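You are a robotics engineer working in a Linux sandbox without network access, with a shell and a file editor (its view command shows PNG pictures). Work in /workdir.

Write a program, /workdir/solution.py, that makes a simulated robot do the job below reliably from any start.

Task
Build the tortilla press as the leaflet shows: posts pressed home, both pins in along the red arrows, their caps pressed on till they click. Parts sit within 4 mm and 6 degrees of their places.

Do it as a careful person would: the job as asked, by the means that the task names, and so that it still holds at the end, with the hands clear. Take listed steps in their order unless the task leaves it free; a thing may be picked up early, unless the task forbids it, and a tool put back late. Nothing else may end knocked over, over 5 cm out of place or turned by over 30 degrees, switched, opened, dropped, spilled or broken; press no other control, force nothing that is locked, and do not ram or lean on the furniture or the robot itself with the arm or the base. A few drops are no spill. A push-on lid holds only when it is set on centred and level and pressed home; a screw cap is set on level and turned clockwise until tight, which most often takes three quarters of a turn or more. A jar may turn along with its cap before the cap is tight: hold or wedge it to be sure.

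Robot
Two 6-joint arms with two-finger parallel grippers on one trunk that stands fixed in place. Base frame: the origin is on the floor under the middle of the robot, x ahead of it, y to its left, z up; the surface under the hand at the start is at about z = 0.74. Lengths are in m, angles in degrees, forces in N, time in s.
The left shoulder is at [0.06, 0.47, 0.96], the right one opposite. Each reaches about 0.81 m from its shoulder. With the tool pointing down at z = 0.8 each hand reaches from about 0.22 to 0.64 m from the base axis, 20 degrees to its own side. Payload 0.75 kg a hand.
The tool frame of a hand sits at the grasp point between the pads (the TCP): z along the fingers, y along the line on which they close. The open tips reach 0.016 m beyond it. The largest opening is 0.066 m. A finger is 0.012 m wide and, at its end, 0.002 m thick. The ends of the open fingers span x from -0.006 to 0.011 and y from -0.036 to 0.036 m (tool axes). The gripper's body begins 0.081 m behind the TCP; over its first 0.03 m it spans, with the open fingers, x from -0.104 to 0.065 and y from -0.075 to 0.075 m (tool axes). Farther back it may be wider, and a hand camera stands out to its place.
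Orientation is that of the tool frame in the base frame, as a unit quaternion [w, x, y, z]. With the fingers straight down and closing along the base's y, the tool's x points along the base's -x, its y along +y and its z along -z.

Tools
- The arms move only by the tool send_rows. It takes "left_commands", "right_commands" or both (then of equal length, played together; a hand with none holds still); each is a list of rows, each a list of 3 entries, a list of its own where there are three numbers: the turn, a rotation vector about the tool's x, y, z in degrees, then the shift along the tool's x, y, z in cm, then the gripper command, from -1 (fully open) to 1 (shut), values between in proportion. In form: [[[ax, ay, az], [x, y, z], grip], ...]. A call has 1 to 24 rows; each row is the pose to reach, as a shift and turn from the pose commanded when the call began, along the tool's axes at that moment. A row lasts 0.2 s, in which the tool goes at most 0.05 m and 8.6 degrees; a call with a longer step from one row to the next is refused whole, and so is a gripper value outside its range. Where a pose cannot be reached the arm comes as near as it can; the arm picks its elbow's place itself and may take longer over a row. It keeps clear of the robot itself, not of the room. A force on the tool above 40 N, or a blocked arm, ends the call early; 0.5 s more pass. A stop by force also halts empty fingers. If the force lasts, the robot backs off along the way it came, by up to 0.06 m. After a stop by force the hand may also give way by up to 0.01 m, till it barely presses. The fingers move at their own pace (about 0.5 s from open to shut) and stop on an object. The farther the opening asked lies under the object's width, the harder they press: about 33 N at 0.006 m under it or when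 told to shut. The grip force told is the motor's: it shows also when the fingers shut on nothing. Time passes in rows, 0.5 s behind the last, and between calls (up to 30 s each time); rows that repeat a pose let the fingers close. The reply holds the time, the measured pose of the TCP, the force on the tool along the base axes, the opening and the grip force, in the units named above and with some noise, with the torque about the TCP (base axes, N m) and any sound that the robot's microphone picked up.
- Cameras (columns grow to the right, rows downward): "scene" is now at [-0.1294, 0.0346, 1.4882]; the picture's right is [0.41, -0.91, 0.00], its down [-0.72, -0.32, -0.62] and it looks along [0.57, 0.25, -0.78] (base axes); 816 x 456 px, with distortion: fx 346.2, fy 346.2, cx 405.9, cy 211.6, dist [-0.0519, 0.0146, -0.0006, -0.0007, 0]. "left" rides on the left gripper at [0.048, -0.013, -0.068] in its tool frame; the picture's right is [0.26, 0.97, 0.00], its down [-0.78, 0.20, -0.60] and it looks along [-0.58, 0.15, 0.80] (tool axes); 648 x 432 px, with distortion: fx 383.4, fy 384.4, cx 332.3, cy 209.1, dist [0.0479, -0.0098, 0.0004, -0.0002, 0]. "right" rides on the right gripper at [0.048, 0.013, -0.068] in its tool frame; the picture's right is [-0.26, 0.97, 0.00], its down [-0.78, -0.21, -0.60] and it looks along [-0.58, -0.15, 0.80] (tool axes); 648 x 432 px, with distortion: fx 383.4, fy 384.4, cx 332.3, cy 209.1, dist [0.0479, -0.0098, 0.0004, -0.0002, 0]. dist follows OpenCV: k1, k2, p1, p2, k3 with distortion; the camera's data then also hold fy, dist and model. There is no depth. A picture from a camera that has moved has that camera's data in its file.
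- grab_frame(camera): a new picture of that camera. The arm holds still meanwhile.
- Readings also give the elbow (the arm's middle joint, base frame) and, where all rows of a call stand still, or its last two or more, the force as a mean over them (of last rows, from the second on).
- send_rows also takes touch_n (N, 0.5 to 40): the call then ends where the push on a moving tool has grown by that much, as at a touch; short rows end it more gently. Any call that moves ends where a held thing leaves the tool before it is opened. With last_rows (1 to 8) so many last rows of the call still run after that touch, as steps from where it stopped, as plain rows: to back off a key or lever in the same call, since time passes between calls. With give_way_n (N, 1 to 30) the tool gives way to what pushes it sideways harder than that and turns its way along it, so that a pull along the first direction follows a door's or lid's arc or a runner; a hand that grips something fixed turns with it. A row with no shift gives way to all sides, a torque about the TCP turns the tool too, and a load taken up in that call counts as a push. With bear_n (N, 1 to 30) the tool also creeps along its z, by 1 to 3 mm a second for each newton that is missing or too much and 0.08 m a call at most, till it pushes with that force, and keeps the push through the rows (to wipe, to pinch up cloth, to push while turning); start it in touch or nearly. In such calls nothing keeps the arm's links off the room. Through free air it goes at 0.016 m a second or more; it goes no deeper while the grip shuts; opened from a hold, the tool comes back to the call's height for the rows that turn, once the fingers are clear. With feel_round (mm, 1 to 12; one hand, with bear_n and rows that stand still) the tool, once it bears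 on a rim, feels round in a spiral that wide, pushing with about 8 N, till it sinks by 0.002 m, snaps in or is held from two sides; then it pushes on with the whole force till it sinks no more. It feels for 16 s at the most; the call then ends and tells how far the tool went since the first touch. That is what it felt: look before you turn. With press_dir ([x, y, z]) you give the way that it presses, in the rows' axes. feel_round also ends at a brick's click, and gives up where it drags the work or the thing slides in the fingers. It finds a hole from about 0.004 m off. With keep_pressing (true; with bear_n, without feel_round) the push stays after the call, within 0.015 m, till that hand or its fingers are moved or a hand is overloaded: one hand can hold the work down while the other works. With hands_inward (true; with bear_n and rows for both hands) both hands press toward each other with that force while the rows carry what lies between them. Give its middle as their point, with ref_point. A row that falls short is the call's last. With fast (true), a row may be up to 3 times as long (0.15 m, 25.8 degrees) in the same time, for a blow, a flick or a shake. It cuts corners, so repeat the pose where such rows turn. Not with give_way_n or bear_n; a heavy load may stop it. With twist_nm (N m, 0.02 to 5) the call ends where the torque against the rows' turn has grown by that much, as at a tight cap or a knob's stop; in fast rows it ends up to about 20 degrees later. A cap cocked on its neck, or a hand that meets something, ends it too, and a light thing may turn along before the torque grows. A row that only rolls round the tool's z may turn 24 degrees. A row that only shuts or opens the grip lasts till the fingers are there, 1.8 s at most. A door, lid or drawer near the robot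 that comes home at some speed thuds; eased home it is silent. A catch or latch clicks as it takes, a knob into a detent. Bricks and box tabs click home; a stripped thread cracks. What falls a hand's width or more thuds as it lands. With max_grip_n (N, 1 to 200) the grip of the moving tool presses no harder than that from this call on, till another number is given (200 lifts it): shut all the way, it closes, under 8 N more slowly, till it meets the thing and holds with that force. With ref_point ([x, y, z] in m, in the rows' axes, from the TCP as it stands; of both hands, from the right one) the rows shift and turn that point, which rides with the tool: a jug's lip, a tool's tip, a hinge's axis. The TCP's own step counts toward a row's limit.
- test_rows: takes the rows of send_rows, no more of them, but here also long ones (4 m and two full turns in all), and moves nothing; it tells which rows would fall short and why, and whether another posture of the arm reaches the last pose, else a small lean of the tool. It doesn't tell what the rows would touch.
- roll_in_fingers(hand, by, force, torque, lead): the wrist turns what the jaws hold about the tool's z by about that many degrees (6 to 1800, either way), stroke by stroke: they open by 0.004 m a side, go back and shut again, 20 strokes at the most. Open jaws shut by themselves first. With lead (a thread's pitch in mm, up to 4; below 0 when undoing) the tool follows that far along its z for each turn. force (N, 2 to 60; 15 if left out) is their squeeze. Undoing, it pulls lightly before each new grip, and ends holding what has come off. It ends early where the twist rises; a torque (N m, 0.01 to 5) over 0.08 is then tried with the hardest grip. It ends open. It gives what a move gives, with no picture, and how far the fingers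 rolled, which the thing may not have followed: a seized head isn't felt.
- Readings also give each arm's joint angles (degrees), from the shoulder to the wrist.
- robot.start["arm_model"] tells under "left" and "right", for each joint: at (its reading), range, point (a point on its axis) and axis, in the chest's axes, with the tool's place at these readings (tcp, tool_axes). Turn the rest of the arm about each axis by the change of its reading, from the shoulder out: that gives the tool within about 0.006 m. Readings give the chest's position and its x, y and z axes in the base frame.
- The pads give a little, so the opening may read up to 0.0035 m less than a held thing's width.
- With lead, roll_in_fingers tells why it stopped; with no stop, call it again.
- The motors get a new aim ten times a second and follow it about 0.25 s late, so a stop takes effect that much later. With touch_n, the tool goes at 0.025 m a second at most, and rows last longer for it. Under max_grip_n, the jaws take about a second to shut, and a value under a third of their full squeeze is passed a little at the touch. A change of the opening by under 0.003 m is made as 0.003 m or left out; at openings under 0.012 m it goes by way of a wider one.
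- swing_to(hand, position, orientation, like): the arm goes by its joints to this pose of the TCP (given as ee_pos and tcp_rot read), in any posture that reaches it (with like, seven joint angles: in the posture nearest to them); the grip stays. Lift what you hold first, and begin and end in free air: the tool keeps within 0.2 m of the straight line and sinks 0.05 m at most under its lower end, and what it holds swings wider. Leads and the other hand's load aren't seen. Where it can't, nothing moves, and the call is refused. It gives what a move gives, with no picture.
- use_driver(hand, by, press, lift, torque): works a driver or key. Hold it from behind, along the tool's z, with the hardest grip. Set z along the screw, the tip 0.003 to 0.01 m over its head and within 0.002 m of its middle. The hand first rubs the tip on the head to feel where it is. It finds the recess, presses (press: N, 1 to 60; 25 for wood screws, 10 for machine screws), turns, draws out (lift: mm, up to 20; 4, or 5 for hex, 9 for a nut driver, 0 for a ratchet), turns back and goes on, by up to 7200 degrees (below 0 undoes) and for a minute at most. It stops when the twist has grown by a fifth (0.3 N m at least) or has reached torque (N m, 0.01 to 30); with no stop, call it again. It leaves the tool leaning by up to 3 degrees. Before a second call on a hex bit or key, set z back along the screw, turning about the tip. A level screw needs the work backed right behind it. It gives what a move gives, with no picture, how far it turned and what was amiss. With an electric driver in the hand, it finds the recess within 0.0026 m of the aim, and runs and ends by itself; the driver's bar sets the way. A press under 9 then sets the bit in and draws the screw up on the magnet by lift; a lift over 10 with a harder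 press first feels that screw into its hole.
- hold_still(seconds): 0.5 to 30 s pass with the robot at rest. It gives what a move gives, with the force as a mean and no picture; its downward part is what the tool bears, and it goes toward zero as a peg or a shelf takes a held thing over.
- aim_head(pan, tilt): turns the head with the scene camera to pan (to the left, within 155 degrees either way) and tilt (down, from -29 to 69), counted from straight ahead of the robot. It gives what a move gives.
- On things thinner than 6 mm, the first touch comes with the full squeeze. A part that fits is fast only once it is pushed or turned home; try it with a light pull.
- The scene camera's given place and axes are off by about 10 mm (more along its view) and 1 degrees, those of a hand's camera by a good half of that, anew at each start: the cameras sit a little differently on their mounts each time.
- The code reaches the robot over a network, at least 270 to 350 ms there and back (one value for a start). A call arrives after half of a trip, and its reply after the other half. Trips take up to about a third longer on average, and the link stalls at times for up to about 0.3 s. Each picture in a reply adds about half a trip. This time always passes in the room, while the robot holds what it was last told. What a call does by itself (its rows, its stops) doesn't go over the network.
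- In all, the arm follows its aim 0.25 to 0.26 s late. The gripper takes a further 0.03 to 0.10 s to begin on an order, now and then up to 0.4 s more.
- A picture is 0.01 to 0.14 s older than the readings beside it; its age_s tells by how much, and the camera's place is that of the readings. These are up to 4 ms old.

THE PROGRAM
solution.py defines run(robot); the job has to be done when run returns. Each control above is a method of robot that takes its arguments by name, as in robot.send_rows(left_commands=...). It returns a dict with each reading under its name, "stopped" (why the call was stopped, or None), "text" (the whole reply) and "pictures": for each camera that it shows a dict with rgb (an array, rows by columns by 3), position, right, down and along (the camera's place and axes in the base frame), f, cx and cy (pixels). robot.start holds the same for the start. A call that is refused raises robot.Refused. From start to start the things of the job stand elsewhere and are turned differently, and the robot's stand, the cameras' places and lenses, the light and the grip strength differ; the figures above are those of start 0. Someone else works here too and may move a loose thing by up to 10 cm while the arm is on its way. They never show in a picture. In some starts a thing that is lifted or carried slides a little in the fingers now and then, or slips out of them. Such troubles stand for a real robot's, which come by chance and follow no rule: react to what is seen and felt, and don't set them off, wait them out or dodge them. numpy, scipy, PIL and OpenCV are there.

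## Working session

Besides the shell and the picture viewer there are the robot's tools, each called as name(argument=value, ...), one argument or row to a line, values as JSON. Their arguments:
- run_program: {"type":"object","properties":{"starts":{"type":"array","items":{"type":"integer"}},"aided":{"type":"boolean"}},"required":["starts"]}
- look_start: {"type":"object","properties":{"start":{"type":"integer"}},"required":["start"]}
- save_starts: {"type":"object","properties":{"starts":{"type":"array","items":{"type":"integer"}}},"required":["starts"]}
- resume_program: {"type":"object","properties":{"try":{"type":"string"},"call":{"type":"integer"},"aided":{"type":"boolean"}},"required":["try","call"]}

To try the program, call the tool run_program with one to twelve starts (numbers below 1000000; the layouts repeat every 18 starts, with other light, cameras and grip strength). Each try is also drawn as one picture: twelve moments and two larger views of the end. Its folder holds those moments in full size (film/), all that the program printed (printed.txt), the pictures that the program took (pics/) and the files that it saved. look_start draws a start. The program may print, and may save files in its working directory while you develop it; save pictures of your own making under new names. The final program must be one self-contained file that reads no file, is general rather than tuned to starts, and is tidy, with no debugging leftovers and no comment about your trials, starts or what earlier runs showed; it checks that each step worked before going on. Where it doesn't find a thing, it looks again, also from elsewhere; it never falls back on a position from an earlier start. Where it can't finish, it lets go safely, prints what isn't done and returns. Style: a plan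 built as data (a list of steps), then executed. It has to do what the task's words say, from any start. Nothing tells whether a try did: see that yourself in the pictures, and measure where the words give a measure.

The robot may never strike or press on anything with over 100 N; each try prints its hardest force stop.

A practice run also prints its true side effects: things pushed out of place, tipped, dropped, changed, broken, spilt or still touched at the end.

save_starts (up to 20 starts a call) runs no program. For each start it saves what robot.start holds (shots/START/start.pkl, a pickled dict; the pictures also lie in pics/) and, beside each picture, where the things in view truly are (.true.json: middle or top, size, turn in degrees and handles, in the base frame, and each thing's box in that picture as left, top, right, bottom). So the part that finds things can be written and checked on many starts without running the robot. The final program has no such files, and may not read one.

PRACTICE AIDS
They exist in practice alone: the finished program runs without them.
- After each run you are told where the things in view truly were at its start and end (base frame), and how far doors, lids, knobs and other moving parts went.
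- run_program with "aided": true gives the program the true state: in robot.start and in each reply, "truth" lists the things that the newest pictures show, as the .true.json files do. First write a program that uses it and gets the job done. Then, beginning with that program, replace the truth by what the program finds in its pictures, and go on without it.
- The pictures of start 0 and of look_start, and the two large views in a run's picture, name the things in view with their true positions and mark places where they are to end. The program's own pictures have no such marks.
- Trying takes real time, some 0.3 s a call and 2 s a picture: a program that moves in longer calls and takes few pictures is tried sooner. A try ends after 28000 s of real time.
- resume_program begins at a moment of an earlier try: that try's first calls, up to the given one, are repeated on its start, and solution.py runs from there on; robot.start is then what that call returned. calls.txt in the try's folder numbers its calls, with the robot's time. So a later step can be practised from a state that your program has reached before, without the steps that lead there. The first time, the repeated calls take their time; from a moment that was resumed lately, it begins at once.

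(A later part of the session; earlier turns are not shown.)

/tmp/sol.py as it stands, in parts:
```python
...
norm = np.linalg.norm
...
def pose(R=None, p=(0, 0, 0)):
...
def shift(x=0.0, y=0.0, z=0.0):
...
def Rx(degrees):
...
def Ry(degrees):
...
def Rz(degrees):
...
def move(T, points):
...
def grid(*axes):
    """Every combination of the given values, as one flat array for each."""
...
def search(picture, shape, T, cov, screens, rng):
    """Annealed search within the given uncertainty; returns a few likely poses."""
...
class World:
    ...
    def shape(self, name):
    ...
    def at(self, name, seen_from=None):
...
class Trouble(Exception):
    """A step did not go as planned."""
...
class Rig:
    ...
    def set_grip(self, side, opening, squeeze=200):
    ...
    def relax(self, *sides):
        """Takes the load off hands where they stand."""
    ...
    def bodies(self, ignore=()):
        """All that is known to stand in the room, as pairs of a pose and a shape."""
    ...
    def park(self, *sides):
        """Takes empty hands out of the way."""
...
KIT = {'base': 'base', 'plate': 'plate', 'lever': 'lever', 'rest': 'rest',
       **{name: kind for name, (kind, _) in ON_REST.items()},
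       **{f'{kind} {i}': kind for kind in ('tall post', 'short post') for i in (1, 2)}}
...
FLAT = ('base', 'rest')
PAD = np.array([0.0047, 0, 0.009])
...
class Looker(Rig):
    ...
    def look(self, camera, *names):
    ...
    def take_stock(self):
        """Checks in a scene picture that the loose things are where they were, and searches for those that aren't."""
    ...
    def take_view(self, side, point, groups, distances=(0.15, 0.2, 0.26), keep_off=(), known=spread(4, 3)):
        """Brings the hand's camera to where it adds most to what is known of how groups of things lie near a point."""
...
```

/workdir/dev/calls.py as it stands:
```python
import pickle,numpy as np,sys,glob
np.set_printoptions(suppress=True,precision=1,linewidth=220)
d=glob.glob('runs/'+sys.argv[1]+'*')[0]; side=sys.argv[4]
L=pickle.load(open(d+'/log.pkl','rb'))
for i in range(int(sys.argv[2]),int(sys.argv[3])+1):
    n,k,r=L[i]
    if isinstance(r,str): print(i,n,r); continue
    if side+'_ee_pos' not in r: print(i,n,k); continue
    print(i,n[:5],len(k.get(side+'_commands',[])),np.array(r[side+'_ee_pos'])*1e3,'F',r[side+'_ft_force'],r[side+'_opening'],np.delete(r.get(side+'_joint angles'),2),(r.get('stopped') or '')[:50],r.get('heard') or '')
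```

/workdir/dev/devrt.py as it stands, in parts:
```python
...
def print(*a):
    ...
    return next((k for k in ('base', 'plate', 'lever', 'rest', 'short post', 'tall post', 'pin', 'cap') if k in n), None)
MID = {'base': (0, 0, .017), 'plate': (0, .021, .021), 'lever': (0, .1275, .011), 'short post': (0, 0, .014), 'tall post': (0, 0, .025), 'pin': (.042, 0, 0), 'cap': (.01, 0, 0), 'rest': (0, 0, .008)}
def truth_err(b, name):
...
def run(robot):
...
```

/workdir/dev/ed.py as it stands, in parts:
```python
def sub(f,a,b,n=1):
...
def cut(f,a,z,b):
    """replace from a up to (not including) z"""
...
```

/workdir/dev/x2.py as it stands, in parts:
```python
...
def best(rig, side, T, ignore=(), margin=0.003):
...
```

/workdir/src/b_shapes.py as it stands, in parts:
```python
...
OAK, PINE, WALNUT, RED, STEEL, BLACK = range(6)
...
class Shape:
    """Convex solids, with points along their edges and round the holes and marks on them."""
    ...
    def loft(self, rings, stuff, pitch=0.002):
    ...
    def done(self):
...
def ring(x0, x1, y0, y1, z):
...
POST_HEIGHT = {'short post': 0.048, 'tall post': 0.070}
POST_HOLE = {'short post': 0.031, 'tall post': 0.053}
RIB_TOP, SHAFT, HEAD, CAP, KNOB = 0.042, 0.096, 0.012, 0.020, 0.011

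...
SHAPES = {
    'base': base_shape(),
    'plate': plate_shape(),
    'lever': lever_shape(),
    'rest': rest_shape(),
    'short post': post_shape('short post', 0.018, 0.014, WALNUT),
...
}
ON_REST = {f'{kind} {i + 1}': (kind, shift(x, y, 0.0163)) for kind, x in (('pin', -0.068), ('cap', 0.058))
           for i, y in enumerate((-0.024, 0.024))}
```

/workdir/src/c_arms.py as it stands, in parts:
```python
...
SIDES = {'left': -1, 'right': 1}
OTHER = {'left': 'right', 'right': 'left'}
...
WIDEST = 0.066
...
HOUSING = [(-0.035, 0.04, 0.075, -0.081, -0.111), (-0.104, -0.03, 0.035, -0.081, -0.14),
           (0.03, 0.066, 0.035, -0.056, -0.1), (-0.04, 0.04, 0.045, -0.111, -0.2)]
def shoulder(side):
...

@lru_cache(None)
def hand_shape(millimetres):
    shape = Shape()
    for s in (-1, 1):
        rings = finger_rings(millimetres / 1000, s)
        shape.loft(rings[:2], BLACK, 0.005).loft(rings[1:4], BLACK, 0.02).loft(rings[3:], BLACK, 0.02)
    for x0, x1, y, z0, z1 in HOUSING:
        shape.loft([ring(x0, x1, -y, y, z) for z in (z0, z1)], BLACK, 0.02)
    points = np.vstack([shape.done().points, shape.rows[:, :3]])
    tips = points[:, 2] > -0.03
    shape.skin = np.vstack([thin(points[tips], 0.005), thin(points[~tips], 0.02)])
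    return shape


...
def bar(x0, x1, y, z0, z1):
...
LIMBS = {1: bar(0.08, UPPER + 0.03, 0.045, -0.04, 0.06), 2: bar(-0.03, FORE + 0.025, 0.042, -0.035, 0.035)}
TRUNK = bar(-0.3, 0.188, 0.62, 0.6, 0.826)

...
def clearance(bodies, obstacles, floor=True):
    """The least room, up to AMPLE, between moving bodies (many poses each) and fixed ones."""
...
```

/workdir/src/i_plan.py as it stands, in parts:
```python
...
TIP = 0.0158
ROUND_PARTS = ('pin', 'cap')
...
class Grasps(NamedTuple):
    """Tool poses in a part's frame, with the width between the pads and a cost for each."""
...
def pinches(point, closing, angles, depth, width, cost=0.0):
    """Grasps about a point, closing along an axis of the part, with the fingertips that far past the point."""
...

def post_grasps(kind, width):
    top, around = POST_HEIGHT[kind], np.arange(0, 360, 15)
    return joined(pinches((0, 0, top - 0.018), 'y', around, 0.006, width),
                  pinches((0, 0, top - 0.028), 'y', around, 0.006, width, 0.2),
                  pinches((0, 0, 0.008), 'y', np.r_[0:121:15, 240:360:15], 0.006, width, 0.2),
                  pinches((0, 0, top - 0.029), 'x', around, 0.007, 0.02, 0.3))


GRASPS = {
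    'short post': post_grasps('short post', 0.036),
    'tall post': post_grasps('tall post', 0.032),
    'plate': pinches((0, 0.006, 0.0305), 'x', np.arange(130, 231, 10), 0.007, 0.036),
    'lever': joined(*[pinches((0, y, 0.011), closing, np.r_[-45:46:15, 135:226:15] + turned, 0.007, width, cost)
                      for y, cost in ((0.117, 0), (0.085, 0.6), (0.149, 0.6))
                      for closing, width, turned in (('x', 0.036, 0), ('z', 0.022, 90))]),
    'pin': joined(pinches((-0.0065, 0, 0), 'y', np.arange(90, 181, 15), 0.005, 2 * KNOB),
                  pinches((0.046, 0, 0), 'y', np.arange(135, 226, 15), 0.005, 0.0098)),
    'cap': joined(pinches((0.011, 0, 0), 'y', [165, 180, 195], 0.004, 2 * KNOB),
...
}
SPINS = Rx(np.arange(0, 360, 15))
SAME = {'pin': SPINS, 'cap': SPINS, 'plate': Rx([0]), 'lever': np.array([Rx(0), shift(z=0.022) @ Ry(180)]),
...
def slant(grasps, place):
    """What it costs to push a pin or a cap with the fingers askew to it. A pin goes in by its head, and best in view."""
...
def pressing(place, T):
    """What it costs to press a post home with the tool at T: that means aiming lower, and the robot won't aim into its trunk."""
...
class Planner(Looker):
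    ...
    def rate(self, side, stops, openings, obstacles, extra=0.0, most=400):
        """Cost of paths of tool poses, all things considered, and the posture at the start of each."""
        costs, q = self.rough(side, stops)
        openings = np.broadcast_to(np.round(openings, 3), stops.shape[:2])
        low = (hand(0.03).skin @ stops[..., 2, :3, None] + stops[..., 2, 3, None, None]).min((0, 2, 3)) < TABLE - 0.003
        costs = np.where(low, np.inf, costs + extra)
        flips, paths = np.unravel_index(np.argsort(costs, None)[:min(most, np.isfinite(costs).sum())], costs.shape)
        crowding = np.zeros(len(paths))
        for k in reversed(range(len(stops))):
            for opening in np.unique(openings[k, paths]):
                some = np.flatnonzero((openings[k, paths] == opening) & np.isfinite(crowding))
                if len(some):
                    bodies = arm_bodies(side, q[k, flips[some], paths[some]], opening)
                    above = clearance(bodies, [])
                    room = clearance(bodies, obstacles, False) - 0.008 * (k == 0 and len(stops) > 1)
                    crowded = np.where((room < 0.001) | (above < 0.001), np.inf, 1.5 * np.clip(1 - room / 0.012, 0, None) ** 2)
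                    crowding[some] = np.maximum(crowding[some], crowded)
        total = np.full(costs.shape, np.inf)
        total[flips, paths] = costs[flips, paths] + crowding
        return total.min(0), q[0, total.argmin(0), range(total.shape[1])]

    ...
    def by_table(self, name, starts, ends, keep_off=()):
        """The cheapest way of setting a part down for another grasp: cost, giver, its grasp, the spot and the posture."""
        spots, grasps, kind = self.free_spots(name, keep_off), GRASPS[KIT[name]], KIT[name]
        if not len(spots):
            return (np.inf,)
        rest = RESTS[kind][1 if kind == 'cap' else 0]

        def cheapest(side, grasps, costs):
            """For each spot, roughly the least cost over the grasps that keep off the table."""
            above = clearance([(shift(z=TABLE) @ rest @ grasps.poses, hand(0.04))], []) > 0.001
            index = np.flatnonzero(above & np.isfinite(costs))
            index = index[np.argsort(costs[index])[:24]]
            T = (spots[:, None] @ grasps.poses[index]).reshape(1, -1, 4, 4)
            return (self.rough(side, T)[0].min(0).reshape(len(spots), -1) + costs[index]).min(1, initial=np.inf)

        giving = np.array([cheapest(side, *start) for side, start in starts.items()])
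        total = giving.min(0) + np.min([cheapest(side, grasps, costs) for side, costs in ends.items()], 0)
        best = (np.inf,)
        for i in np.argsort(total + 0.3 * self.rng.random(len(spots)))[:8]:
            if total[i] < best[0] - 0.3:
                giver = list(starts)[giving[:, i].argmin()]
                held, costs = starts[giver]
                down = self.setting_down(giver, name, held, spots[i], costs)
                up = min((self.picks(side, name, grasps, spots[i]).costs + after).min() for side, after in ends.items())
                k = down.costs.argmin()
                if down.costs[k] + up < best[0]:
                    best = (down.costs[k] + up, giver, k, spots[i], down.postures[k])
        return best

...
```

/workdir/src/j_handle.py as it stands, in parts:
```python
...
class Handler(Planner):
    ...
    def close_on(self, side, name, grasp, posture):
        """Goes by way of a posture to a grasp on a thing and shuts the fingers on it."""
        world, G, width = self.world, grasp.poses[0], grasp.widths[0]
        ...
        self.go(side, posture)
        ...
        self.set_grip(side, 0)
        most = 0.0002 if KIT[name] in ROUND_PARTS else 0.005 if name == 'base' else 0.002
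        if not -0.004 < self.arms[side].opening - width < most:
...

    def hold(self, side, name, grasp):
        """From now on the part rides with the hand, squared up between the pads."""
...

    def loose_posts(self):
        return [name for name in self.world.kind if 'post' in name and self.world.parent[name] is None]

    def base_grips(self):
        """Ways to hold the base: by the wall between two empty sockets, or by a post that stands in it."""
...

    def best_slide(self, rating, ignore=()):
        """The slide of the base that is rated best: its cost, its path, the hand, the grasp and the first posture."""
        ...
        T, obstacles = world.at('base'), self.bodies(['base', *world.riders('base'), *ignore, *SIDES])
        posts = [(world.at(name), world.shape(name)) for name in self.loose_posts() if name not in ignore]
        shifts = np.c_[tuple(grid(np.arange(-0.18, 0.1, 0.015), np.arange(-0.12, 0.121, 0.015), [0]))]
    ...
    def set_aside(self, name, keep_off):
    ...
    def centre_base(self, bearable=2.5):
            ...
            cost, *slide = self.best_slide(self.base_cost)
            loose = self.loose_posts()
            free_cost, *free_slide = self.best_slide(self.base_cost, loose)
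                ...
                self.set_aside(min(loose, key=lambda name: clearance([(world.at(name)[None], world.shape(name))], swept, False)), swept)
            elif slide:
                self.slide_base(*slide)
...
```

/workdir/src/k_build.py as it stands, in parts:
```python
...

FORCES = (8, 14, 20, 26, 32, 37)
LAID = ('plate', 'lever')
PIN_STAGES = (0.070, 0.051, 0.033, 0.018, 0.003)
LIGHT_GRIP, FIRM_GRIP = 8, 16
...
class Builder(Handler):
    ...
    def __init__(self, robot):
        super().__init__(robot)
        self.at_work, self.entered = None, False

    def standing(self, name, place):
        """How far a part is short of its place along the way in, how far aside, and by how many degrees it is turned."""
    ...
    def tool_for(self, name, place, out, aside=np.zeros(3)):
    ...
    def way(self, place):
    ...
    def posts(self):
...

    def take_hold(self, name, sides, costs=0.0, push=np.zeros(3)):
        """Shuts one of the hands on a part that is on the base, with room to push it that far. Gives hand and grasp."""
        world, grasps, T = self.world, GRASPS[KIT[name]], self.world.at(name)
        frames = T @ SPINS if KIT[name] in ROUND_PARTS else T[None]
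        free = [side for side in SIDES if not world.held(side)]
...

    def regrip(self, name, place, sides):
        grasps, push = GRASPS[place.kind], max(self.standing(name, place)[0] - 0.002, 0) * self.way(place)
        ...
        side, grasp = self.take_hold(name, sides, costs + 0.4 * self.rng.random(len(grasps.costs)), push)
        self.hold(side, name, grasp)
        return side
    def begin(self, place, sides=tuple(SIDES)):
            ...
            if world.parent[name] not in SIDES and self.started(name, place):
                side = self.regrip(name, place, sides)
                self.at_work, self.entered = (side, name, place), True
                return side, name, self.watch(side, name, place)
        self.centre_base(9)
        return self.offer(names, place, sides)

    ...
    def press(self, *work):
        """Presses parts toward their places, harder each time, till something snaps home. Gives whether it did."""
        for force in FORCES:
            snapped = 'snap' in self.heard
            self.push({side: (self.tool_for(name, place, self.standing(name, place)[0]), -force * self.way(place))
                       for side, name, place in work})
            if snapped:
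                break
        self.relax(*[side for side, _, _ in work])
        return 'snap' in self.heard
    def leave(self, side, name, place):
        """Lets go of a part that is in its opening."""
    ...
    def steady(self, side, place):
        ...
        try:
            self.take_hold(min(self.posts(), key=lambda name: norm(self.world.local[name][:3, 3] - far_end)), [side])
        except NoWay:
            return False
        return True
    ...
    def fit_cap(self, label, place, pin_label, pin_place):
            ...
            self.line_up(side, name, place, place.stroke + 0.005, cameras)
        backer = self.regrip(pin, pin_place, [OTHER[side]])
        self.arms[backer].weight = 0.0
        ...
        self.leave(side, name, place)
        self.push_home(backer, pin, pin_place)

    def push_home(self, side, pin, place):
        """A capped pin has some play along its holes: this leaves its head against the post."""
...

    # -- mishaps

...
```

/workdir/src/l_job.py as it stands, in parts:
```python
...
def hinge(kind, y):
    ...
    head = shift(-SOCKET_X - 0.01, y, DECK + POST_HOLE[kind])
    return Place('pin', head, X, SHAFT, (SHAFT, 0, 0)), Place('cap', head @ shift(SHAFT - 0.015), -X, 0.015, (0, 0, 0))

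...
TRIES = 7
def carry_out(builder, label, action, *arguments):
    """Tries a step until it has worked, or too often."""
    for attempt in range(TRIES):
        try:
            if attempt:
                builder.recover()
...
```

```bash
cd /workdir; cat > dev/presses.py <<'E'
import re,glob,sys,numpy as np
for d in sorted(sum([glob.glob(f'runs/{a}*') for a in sys.argv[1:]],[])):
    out=[];step=0;run=[];snap=False
    for l in open(d+'/log.txt'):
        m=re.search(r'======== (\d+)',l)
        if m: step=int(m[1])
        if 'heard: snap' in l: snap=True
        if '< push' in l:
            H=[[np.array(x.replace(',',' ').split(),float) for x in h] for h in re.findall(r'\[([^\]]*)\] (?:left|right) p \[([^\]]*)\] F \[([^\]]*)\]',l)]
            f=np.linalg.norm(H[0][0])
            if f>6: run.append((f,H,snap)); snap=False
            elif run:
                k=next((i for i,r in enumerate(run) if r[2]),None); u=run[0][1][0][0]/run[0][0]; j=len(run)-1 if k is None else k
                trav=[abs((run[j][1][h][1]-run[0][1][h][1])@u) for h in range(len(run[0][1]))]
                out.append(f"{'c' if step>6 else 'p'}{run[j][0]:.0f}{'!' if k is None else ''}/{run[j][1][0][2]@u:.0f}/"+'+'.join(f'{t:.0f}' for t in trav)); run=[]
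    print(d[-2:],' '.join(out))
E
python3 dev/presses.py 011 012; X='stops so far|scene|unseen|< route|> confirm|> back_off|take_view True|settle|< picks|TEXT stopped'; W=170 dev/lg 012_start57 19 60 "$X" | head -30
```

```text
36 p26/20/1
37 p14/9/1 p20/18/1 p14/9/1 p26/20/1 c20/20/1+0 c26/30/2+0
38 p26/20/1 p14/11/1 p37!/8/0 p14/6/1 p20/15/2 c37/1/5+3 c14/16/1+0
40 p26/22/1 p14/12/1 p26/20/1 p14/13/1 c20/21/1+0 c26/28/2+0
41 p26/20/1 p14/11/1 p20/16/1 p20/15/1 c20/25/1+0 c20/22/1+1
42 p14/11/1 p20/16/2 p26/20/1
43 p20/18/1 p14/10/1 p20/16/1 p20/16/1 c20/22/1+0 c20/23/1+0
44 p26/21/2
45 p8/4/0 p20/13/1 p20/18/1 p20/16/1 c20/24/0+0 c14/17/1+0
46 p20/15/2 p20/17/1 p20/15/1 p14/11/1 c20/23/1+0 c20/21/1+1
47 p14/7/1 p14/11/1 p20/14/1 p20/17/1 c14/15/1+0 c20/20/1+1
49 p14/12/1 p20/17/1 p26/20/1 p8/9/0 c20/24/1+0 c20/20/2+1
48 p26/22/2 p20/14/2 p26/21/2 p26/23/1 c14/18/1+0 c14/15/1+0
50 p20/15/1 p20/17/1 p20/17/1 p20/18/1 c32/27/1+1 c20/23/1+1
51 p26/21/1 p20/19/1 p14/12/1 p20/16/1 c20/22/1+0 c26/25/1+1
52 p20/17/1 p14/8/1 p26/24/1 p14/9/1 c20/22/1+1 c20/22/1+0
53 p20/18/1 p14/11/1 p14/6/1 p14/11/1 c20/23/1+1 c20/23/1+1
54 p14/10/1 p14/11/1 p26/24/1 p26/24/1 c20/26/1+0 c37!/32/0+1 c32/29/1+0
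55 p20/16/2 p14/12/1 p26/21/2 p20/18/1 c20/25/1+0 c14/10/1+0
57 p26/18/1 p37!/1/3 p20/19/1 p20/18/0 p26/25/1 c26/28/1+1 c20/21/3+2
58 p20/15/1 p20/18/1 p26/20/1 p26/20/2 c20/22/1+1 c32/31/7+5
60 p20/16/1 p26/18/1 p20/13/1 p37!/3/2 p14/12/1 c20/21/1+0 c26/29/2+1
62 p8/4/0 p14/10/1 p14/11/1 p20/15/1
65 p20/14/1 p14/10/1 p14/12/1 p14/9/1 c20/21/1+0 c32/31/2+4
#19 > seek short post 2
#22 find right short post 2 False True sh 0.88 [223.6 11.5 749.9 -65.9 -71.4 -65.9] err [5.5 3.5 -0.1]
#22 ======== 1 bring the base within reach t=57.2 cpu=22
#22 > centre_base
#22 < best_slide 11.77 
#22 < best_slide 0.926 
#22 > set_aside short post 2 (([468. -8. 740. 0. -0. 89.] .) ([456. -7. 740. 0. -0. 89.] .) ([443. -7. 740. 
#22 > pick_for (short post 2) {left right}
#22 > draw_in short post 2
#26 left short post 2: True seen 199 sh 0.95 su 4 [1.1 0.4 -4.4 -0. -0.4 -0.2] err [5.7 0.3 0.1]
#33 left short post 2: False seen 255 sh 0.00 su 0 [0. -0. -0. -0. 0. 0.] err [50.8 134.4 0.1]
#33 find left short post 2 True False
#33 PRINT bring the base within reach: the short post did not come along
#33 > recover
#33 > centre_base
#33 > take_stock
#35 < best_slide 11.7 
#35 < best_slide 0.9195 
#35 > set_aside short post 2 (([468. -8. 740. 0. -0. 89.] .) ([455. -8. 740. 0. -0. 89.] .) ([443. -8. 740. 
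#35 > pick_for (short post 2) {left right}
#35 > draw_in short post 2
#38 right short post 2: True seen 192 sh 0.97 su 27 [1. 4.6 7. -0.7 0.6 -1.] err [4.9 2.3 -0.]
#45 right short post 2: True seen 168 sh 0.95 su 2 [0.3 9. 10.2 -0.2 -0.1 -0.3] err [4. 6.2 -0.]
#45 < best_slide 17.3 
#45 < best_slide 0.9281 
#45 > set_aside short post 2 (([468. -8. 740. 0. -0. 89.] .) ([456. -8. 740. 0. -0. 89.] .) ([443. -7. 740. 
#45 > pick_for (short post 2) {left right}
#45 > pick left short post 2 G[11. 0. 28. -0. -105. -0.] [282. -17. 750. -66. -71. -66.] [62. 31. 94. 9. 42. -30.]
#46 > close_on left short post 2 G[11. 0. 28. -0. -105. -0.] [62. 31. 94. 9. 42. -30.]
#49 left short post 2: True seen 202 sh 0.94 su 13 [1.2 -0.2 -5.9 -0. -0.3 -0.] err [4. 3.9 0.1]
```

```bash
cd /workdir; python3 dev/calls.py 012_start57 26 33 left | cut -c1-110; cp -r src /tmp/src012; cat > /tmp/e.py <<'E'
import sys; sys.path.insert(0,'dev')
from ed import *
# pin geometry
sub('b_shapes.py','0.042, 0.096, 0.012, 0.020, 0.011','0.042, 0.094, 0.014, 0.020, 0.011')
sub('b_shapes.py',"('pin', -0.068)","('pin', -0.066)")
sub('i_plan.py',"pinches((-0.0065, 0, 0), 'y'","pinches((-0.008, 0, 0), 'y'")
sub('i_plan.py',"pinches((0.046, 0, 0), 'y'","pinches((0.044, 0, 0), 'y'")
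sub('l_job.py',"head @ shift(SHAFT - 0.015), -X, 0.015,","head @ shift(SHAFT - 0.014), -X, 0.014,")
sub('k_build.py','(0.070, 0.051, 0.033, 0.018, 0.003)','(0.068, 0.049, 0.031, 0.016, 0.0015)')
cut('k_build.py','''        self.push_home(backer, pin, pin_place)''','''    # -- mishaps''','''        self.leave(backer, pin, pin_place)

    def check_press(self, places):
        """Looks the finished press over, from as many sides as it takes to see every part."""
        world, unseen = self.world, list(self.fitted.values())[::-1]
        self.take_stock()
        for side in 4 * list(SIDES):
            self.set_grip(side, WIDEST)
            name = min(unseen[:3], key=lambda name: norm(world.at(name)[:3, 3] - shoulder(side)))
            if self.take_view(side, move(world.at(name), world.shape(name).middle), [[name], unseen], (0.24, 0.3)):
                seen = self.look(side, 'base', *self.fitted.values())
                unseen = [name for name in unseen if not seen[name]]
            self.park(side)
            if not unseen:
                break
        for label, name in self.fitted.items():
            place = min((place for place in places if place.kind == KIT[name]), key=lambda place: self.standing(name, place)[1])
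            out, aside, degrees = self.standing(name, place)
            if name in unseen or np.hypot(out, aside) > 0.004 or degrees > 6:
                raise Trouble(f'the {label} is not seen in its place')

''')
# housing margin
sub('c_arms.py','''    for x0, x1, y, z0, z1 in HOUSING:
        shape.loft([ring(x0, x1, -y, y, z) for z in (z0, z1)], BLACK, 0.02)
    points = np.vstack([shape.done().points, shape.rows[:, :3]])
''','''    points = np.vstack([housed(shape).points, shape.rows[:, :3]])
''')
sub('c_arms.py','''@lru_cache(None)
def hand_shape''','''def housed(shape):
    for x0, x1, y, z0, z1 in HOUSING:
        shape.loft([ring(x0, x1, -y, y, z) for z in (z0, z1)], BLACK, 0.02)
    return shape.done()


@lru_cache(None)
def hand_shape''')
sub('c_arms.py','''TRUNK = bar(''','''BULK = housed(Shape())
TRUNK = bar(''')
sub('i_plan.py','''                    room = clearance(bodies, obstacles, False) - 0.008 * (k == 0 and len(stops) > 1)
''','''                    room = np.minimum(clearance(bodies, obstacles, False) - 0.008 * (k == 0 and len(stops) > 1),
                                      clearance([(bodies[0][0], BULK)], obstacles) - 0.009)
''')
# pressing
sub('k_build.py','FORCES = (8, 14, 20, 26, 32, 37)','FORCES = (8, 14, 20, 26, 32, 38, 44)')
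cut('k_build.py','''        for force in FORCES:''','''        self.relax(*[side''','''        for force in FORCES:
            if 'snap' in self.heard:
                break
            self.push({side: (self.tool_for(name, place, self.standing(name, place)[0]), -force * self.way(place))
                       for side, name, place in work})
''')
# fingertip presses
sub('i_plan.py','''def post_grasps(''','''def prods(face, azimuths):
    """Tool poses with the shut fingertips just off a face, whose z points into the part."""
    azimuths, tilts = grid(azimuths, [-30, -15, 0, 15, 30, 45])
    poses = face @ Rz(azimuths) @ shift(z=-0.001 - 0.005 * np.sin(np.radians(abs(tilts)))) @ Ry(tilts) @ shift(-PAD[0], 0, -TIP)
    return Grasps(poses, np.zeros(len(poses)), ((tilts - 10) / 30) ** 2)


def post_grasps(''')
sub('i_plan.py','''SPINS = Rx(''','''PRODS = {'pin': prods(shift(-HEAD) @ Ry(90), [0]), 'cap': prods(shift(CAP) @ Ry(-90), [0]),
         **{kind: prods(shift(z=top) @ Ry(180), np.arange(0, 360, 30)) for kind, top in POST_HEIGHT.items()}}
SPINS = Rx(''')
sub('k_build.py','''    def take_hold(self, name, sides, costs=0.0, push=np.zeros(3)):''','''    def take_hold(self, name, sides, grasps, costs=0.0, push=np.zeros(3)):''')
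sub('k_build.py','''        world, grasps, T = self.world, GRASPS[KIT[name]], self.world.at(name)
''','''        world, T = self.world, self.world.at(name)
''')
cut('k_build.py','''    def regrip(''','''        self.hold(side, name, grasp)''','''    def regrip(self, name, place, sides, by_tips=False):
        """Takes hold of a part that is in its opening or, lest the fingers slide, sets their shut tips on its end."""
        grasps, push = (PRODS if by_tips else GRASPS)[place.kind], max(self.standing(name, place)[0] - 0.002, 0) * self.way(place)
        costs = slant(grasps, place) + pressing(place, pose(None, push) @ self.world.at(name) @ grasps.poses)
        side, grasp = self.take_hold(name, sides, grasps, costs + 0.4 * self.rng.random(len(grasps.costs)), push)
''')
sub('k_build.py','''                side = self.regrip(name, place, sides)
''','''                nearly_home = place.kind not in ('pin', *LAID) and self.standing(name, place)[0] < 0.004
                side = self.regrip(name, place, sides, nearly_home and self.attempt % 2)
''')
sub('k_build.py','''        self.centre_base(9)
''','''        self.centre_base(2.5 if self.attempt else 9)
''')
sub('k_build.py','''        self.at_work, self.entered = None, False
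''','''        self.at_work, self.entered, self.attempt = None, False, 0
''')
sub('k_build.py','''        try:
            self.take_hold(min(self.posts(), key=lambda name: norm(self.world.local[name][:3, 3] - far_end)), [side])
''','''        post = min(self.posts(), key=lambda name: norm(self.world.local[name][:3, 3] - far_end))
        try:
            self.take_hold(post, [side], GRASPS[KIT[post]])
''')
sub('k_build.py','''self.regrip(pin, pin_place, [OTHER[side]])''','''self.regrip(pin, pin_place, [OTHER[side]], self.arms[side].width < KNOB)''')
sub('j_handle.py','''most = 0.0002 if KIT[name] in ROUND_PARTS else''','''most = 0.0002 if KIT[name] in ROUND_PARTS and width else''')
sub('l_job.py','''    for attempt in range(TRIES):
        try:
            if attempt:''','''    for builder.attempt in range(TRIES):
        try:
            if builder.attempt:''')
# setting down: look further if the first spots fail
sub('i_plan.py','''        for i in np.argsort(total + 0.3 * self.rng.random(len(spots)))[:8]:
            if total[i] < best[0] - 0.3:''','''        for tried, i in enumerate(np.argsort(total + 0.3 * self.rng.random(len(spots)))[:40]):
            if total[i] < best[0] - 0.3 and (tried < 8 or best[0] > 6):''')
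# centring the base
cut('j_handle.py','''    def loose_posts(self):''','''    def base_grips''','''    def loose_parts(self):
        return [name for name in self.world.kind if name not in FLAT and self.world.parent[name] in (None, *SIDES)]

''')
sub('j_handle.py','''for name in self.loose_posts() if name not in ignore]''','''for name in self.loose_parts() if 'post' in name and name not in ignore]''')
cut('j_handle.py','''            loose = self.loose_posts()''','''            elif slide:''','''            loose = self.loose_parts()
            held = [name for name in loose if world.parent[name] in SIDES]
            free_cost, *free_slide = self.best_slide(self.base_cost, loose)
            if free_slide and (held or free_cost < cost - 2.5):
                swept = [(T, SHAPES['base']) for T in free_slide[0]]
                self.set_aside(min(held or loose, key=lambda name: clearance([(world.at(name)[None], world.shape(name))], swept, False)), swept)
''')
E
python3 /tmp/e.py; sed -i "s/'pin': (.042, 0, 0)/'pin': (.040, 0, 0)/" dev/devrt.py; cat dev/dry.py
```

```text
26 grab_frame {'camera': 'left'}
27 send_ 3 [218.6  26.8 821.4] F [-3.2, 6.7, 0.9] 0.0 [  63.7   36.6   84.    17.3   65.5 -110.4]  
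28 send_ 7 [216.3  23.7 780.3] F [-1.1, 2.2, 0.1] 0.0 [  64.    41.6   83.7   18.3   61.6 -112.6]  
29 send_ 4 [216.3  27.2 766.9] F [0.4, -1.3, -0.3] 0.0 [  63.9   43.2   83.7   18.3   61.  -112.9]  
30 send_ 13 [277.3  88.1 764. ] F [2.5, -3.1, -1.1] 0.0 [  53.9   40.9   89.2   16.4   61.1 -121.8]  
31 send_ 8 [277.5  88.5 811.4] F [0.1, 1.0, -1.1] 0.0 [  53.9   35.6   88.3   15.4   67.4 -119.2]  
32 send_ 3 [277.5  88.3 811.8] F [-1.3, 0.1, -1.3] 0.03 [  54.    35.6   88.3   15.4   67.4 -119.2]  
33 grab_frame {'camera': 'left'}
# dry run: ideal arms, ideal sight; tests the planning on the layouts
import pickle,json,numpy as np,sys,os,glob,types,subprocess,cv2
def load(tag):
    os.makedirs(f'/tmp/dry/{tag}',exist_ok=True);os.chdir(f'/tmp/dry/{tag}')
    src=''.join(l for f in sorted(glob.glob('/workdir/src/[a-z]_*.py')) for l in open(f) if not (l.startswith('from ') and l.rstrip().endswith('import *')))
    src+='\n'+open('/workdir/dev/devrt.py').read();open('sol.py','w').write(src)
    sys.path.insert(0,os.getcwd());import sol;return sol
class Refused(Exception): pass
def tpose(S,x):
    n=x['name'];c=np.array(x['centre']);y=x['yaw'];pose,Rz,Ry,shift=S.pose,S.Rz,S.Ry,S.shift
    if 'base' in n or 'rest' in n: return pose(None,[c[0],c[1],.74])@Rz(y)
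    if 'plate' in n: return pose(None,[c[0],c[1],.74])@Rz(y)@shift(y=-.021)
    if 'lever' in n: return pose(None,[c[0],c[1],.74])@Rz(y)@shift(y=-.1275)
    if 'post' in n: return pose(None,[c[0],c[1],.75])@Rz(y)@Ry(-90)@shift(z=-(x['size'][2]/2-.02))
class Fake:
    Refused=Refused
    def __init__(s,S,n):
        s.S=S;s.start=pickle.load(open(f'/workdir/shots/{n}/start.pkl','rb'))
        s.q={h:np.delete(s.start[h+'_joint angles'],2) for h in S.SIDES};s.op={h:.066 for h in S.SIDES};s.t=0;s.block={h:0 for h in S.SIDES}
    def reply(s):
        S=s.S;r=dict(stopped=None,text='',time=round(s.t,1),pictures={})
        for h in S.SIDES:
            T=S.tool_at(h,s.q[h]);r.update({h+'_ee_pos':T[:3,3],h+'_tcp_rot':np.roll(S.Rotation.from_matrix(T[:3,:3]).as_quat(),1),h+'_joint angles':np.insert(s.q[h],2,0),h+'_opening':round(s.op[h],4),h+'_finger_force':0,h+'_ft_force':[0,0,0],h+'_ft_torque':[0,0,0]})
        return r
    def send_rows(s,**k):
        S=s.S
        for h in S.SIDES:
            T=S.tool_at(h,s.q[h]);rows=k.get(h+'_commands',[]);assert len(rows)<=24;L=T
            for a,p,g in rows:
                P=T@S.twist(np.r_[np.array(p)/100,np.radians(a)]);d,e=S.gap(L,P);L=P;assert d<=.05 and e<=8.6,(d,e)
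                c=S.joints_near(h,P,s.q[h]);assert np.isfinite(c).all()
                if ((c<S.LOWEST-1)|(c>S.HIGHEST+1)).any(): S.say('LIMIT',h,c.round())
                s.q[h]=c;o=(1-g)/2*.066
                if o>s.block[h]+.002: s.block[h]=0
                s.op[h]=max(o,s.block[h]);s.t+=.2
        s.t+=.85;return s.reply()
    def swing_to(s,hand,position,orientation,like): s.q[hand]=np.delete(like,2);s.t+=2.5;return s.reply()
    def hold_still(s,seconds): s.t+=seconds;return s.reply()
    def aim_head(s,pan,tilt): s.t+=1;return s.reply()
    def grab_frame(s,camera): s.t+=.6;s.pics+=1;return dict(pictures={},text='')
    pics=0
def setup(S,n):
    fake=Fake(S,n%18);B=S.Builder;S.lag=lambda *a,**k:np.zeros(6)
    d=glob.glob(f'/workdir/runs/00[78]_start{n%18+18}')[0]
    def snap(self,camera):
        self.call('grab_frame',camera=camera);return types.SimpleNamespace(camera=camera+' camera',fits={})
    def spot(self,p,name,stays=False): p.fits[name]=types.SimpleNamespace(share=1,seen=100);return True
    def survey(self):
        self.park();w=self.world
        dd=json.load(open(d+'/pics/005_scene.json'));dd['rgb']=cv2.imread(d+'/pics/005_scene.png')[:,:,::-1].copy();p=S.Picture(dd);w.head=p.told;self.map_room(p)
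        things={(x['name'],tuple(x['centre'])):x for x in pickle.load(open(d+'/truth.pkl','rb'))}
        for c in ('scene','left','right'):
            for x in json.load(open(f'/workdir/shots/{n%18}/pics/000_{c}.true.json'))['things']:
                same=[y for y in things.values() if y['name']==x['name']]
                if len(same)<1+('post' in x['name']) and all(np.linalg.norm(np.subtract(y['centre'],x['centre']))>.01 for y in same): things[(x['name'],tuple(x['centre']))]=x
        count={}
        for x in things.values():
            k=S.kind_of(x['name'])
            if k and k not in('pin','cap'):
                count[k]=count.get(k,0)+1;T=tpose(S,x);w.put(k+(f' {count[k]}' if 'post' in k else ''),T,S.level(T,1,1),None,k)
        for name,(k,T) in S.ON_REST.items(): w.put(name,T,S.spread(1,1),'rest',k)
        miss=[k for k in S.KIT if k not in w.kind]
        if miss: S.print('missing',miss)
    close=B.close_on
    def close_on(self,side,name,grasp,*a,**k):
        grip=self.set_grip
        def g(sd,o,**k):
            if o==0: fake.block[sd]=grasp.widths[0]-.001
            return grip(sd,o,**k)
        self.set_grip=g
        try: return close(self,side,name,grasp,*a,**k)
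        finally: del self.set_grip
    push=B.push
    def push_(self,loads): self.heard+='snap';return push(self,loads)
    B.snap,B.spot,B.survey,B.close_on,B.push=snap,spot,survey,close_on,push_
    S.keep=lambda b,i:pickle.dump((i,0,{k:v for k,v in b.__dict__.items() if k!='robot'}),open(f'dry{i:02d}.pkl','wb'))
    return fake
def reload(n,i):
    S=load(f'{n}x');fake=setup(S,n);_,_,d=pickle.load(open(f'/tmp/dry/{n}/dry{i:02d}.pkl','rb'))
    b=S.Builder.__new__(S.Builder);b.__dict__.update(d);b.robot=S.Rec(fake);fake.q=dict(b.world.q);return S,b
if __name__=='__main__':
    if len(sys.argv)>2 or sys.argv[1]=='all':
        from concurrent.futures import ThreadPoolExecutor
        def job(n): print(subprocess.run([sys.executable,__file__,str(n)],capture_output=True,text=True,env=dict(os.environ,OMP_NUM_THREADS='1',OPENBLAS_NUM_THREADS='1')).stdout.strip(),flush=True)
        list(ThreadPoolExecutor(2).map(job,range(18) if sys.argv[1]=='all' else sys.argv[1:]))
    else:
        n=int(sys.argv[1]);S=load(n);fake=setup(S,n);S.TRIES=2;out=[];S._print=lambda *a,**k:print(*a,**k) if k else out.append(' '.join(map(str,a)))
        S.run(fake);t=open('log.txt').read();b=S.REC[0].b
        print(n,f't={fake.t:.0f} calls={S.REC[0].n} pics={fake.pics}',t.split()[-1],'base',S.mm(b.world.at('base'))[[0,1,5]].round(),*[f'{k}={t.count(v)}' for k,v in dict(slide='close_on left base',slide_r='close_on right base',down='> set_down',air='> pass_over',drag='> draw_in',blind='take_view False',limit='LIMIT').items() if t.count(v)],'|',' | '.join(o[:110] if not 'Traceback' in o and 'File' not in o else o for o in out))
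def real(run,i):
    f=glob.glob(f'/workdir/runs/{run}/state{i:02d}_*.pkl')[0];n=int(run.split('start')[1])
    S=load(f'{n}r');fake=setup(S,n)
    b,_=S.restore(S.Rec(fake),dict(state=pickle.load(open(f,'rb')),start=fake.start));fake.q=dict(b.world.q)
    for s,a in b.arms.items(): a.aim=b.world.q[s].copy();a.drift*=0;fake.op[s]=a.opening
    return S,b
```

```bash
cd /workdir; ls; ls dev; wc -l src/*; cat build.sh
```

```text
build.sh
dev
pics
runs
shots
solution.py
src
start0
G.pkl
c1.py
c2.py
c3.py
c4.py
c5.py
calls.py
dev.py
devrt.py
dry.py
e1.py
e2.py
e3.py
ed.py
fake.py
final.py
fitview.py
geo.py
kin.py
lay.py
lg
mont.py
off.py
parts_dev.py
presses.py
rec.py
replay.py
resume.py
see.py
shapes.py
tfind.py
top.py
util.py
x1.py
x2.py
   109 src/a_geo.py
   192 src/b_shapes.py
   130 src/c_arms.py
   286 src/d_see.py
   128 src/e_find.py
   129 src/f_world.py
   272 src/g_rig.py
   285 src/h_look.py
   286 src/i_plan.py
   359 src/j_handle.py
   339 src/k_build.py
    66 src/l_job.py
  2581 total
#!/bin/bash
# usage: build.sh [extra dev files...]
cd /workdir
cat src/[a-z]_*.py | grep -v -E '^from [a-z]_[a-z]+ import \*$' > /tmp/sol.py
for f in "$@"; do echo >> /tmp/sol.py; cat $f >> /tmp/sol.py; done
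cp /tmp/sol.py solution.py; python3 -c "import ast;ast.parse(open('/workdir/solution.py').read())" && wc -l solution.py
```

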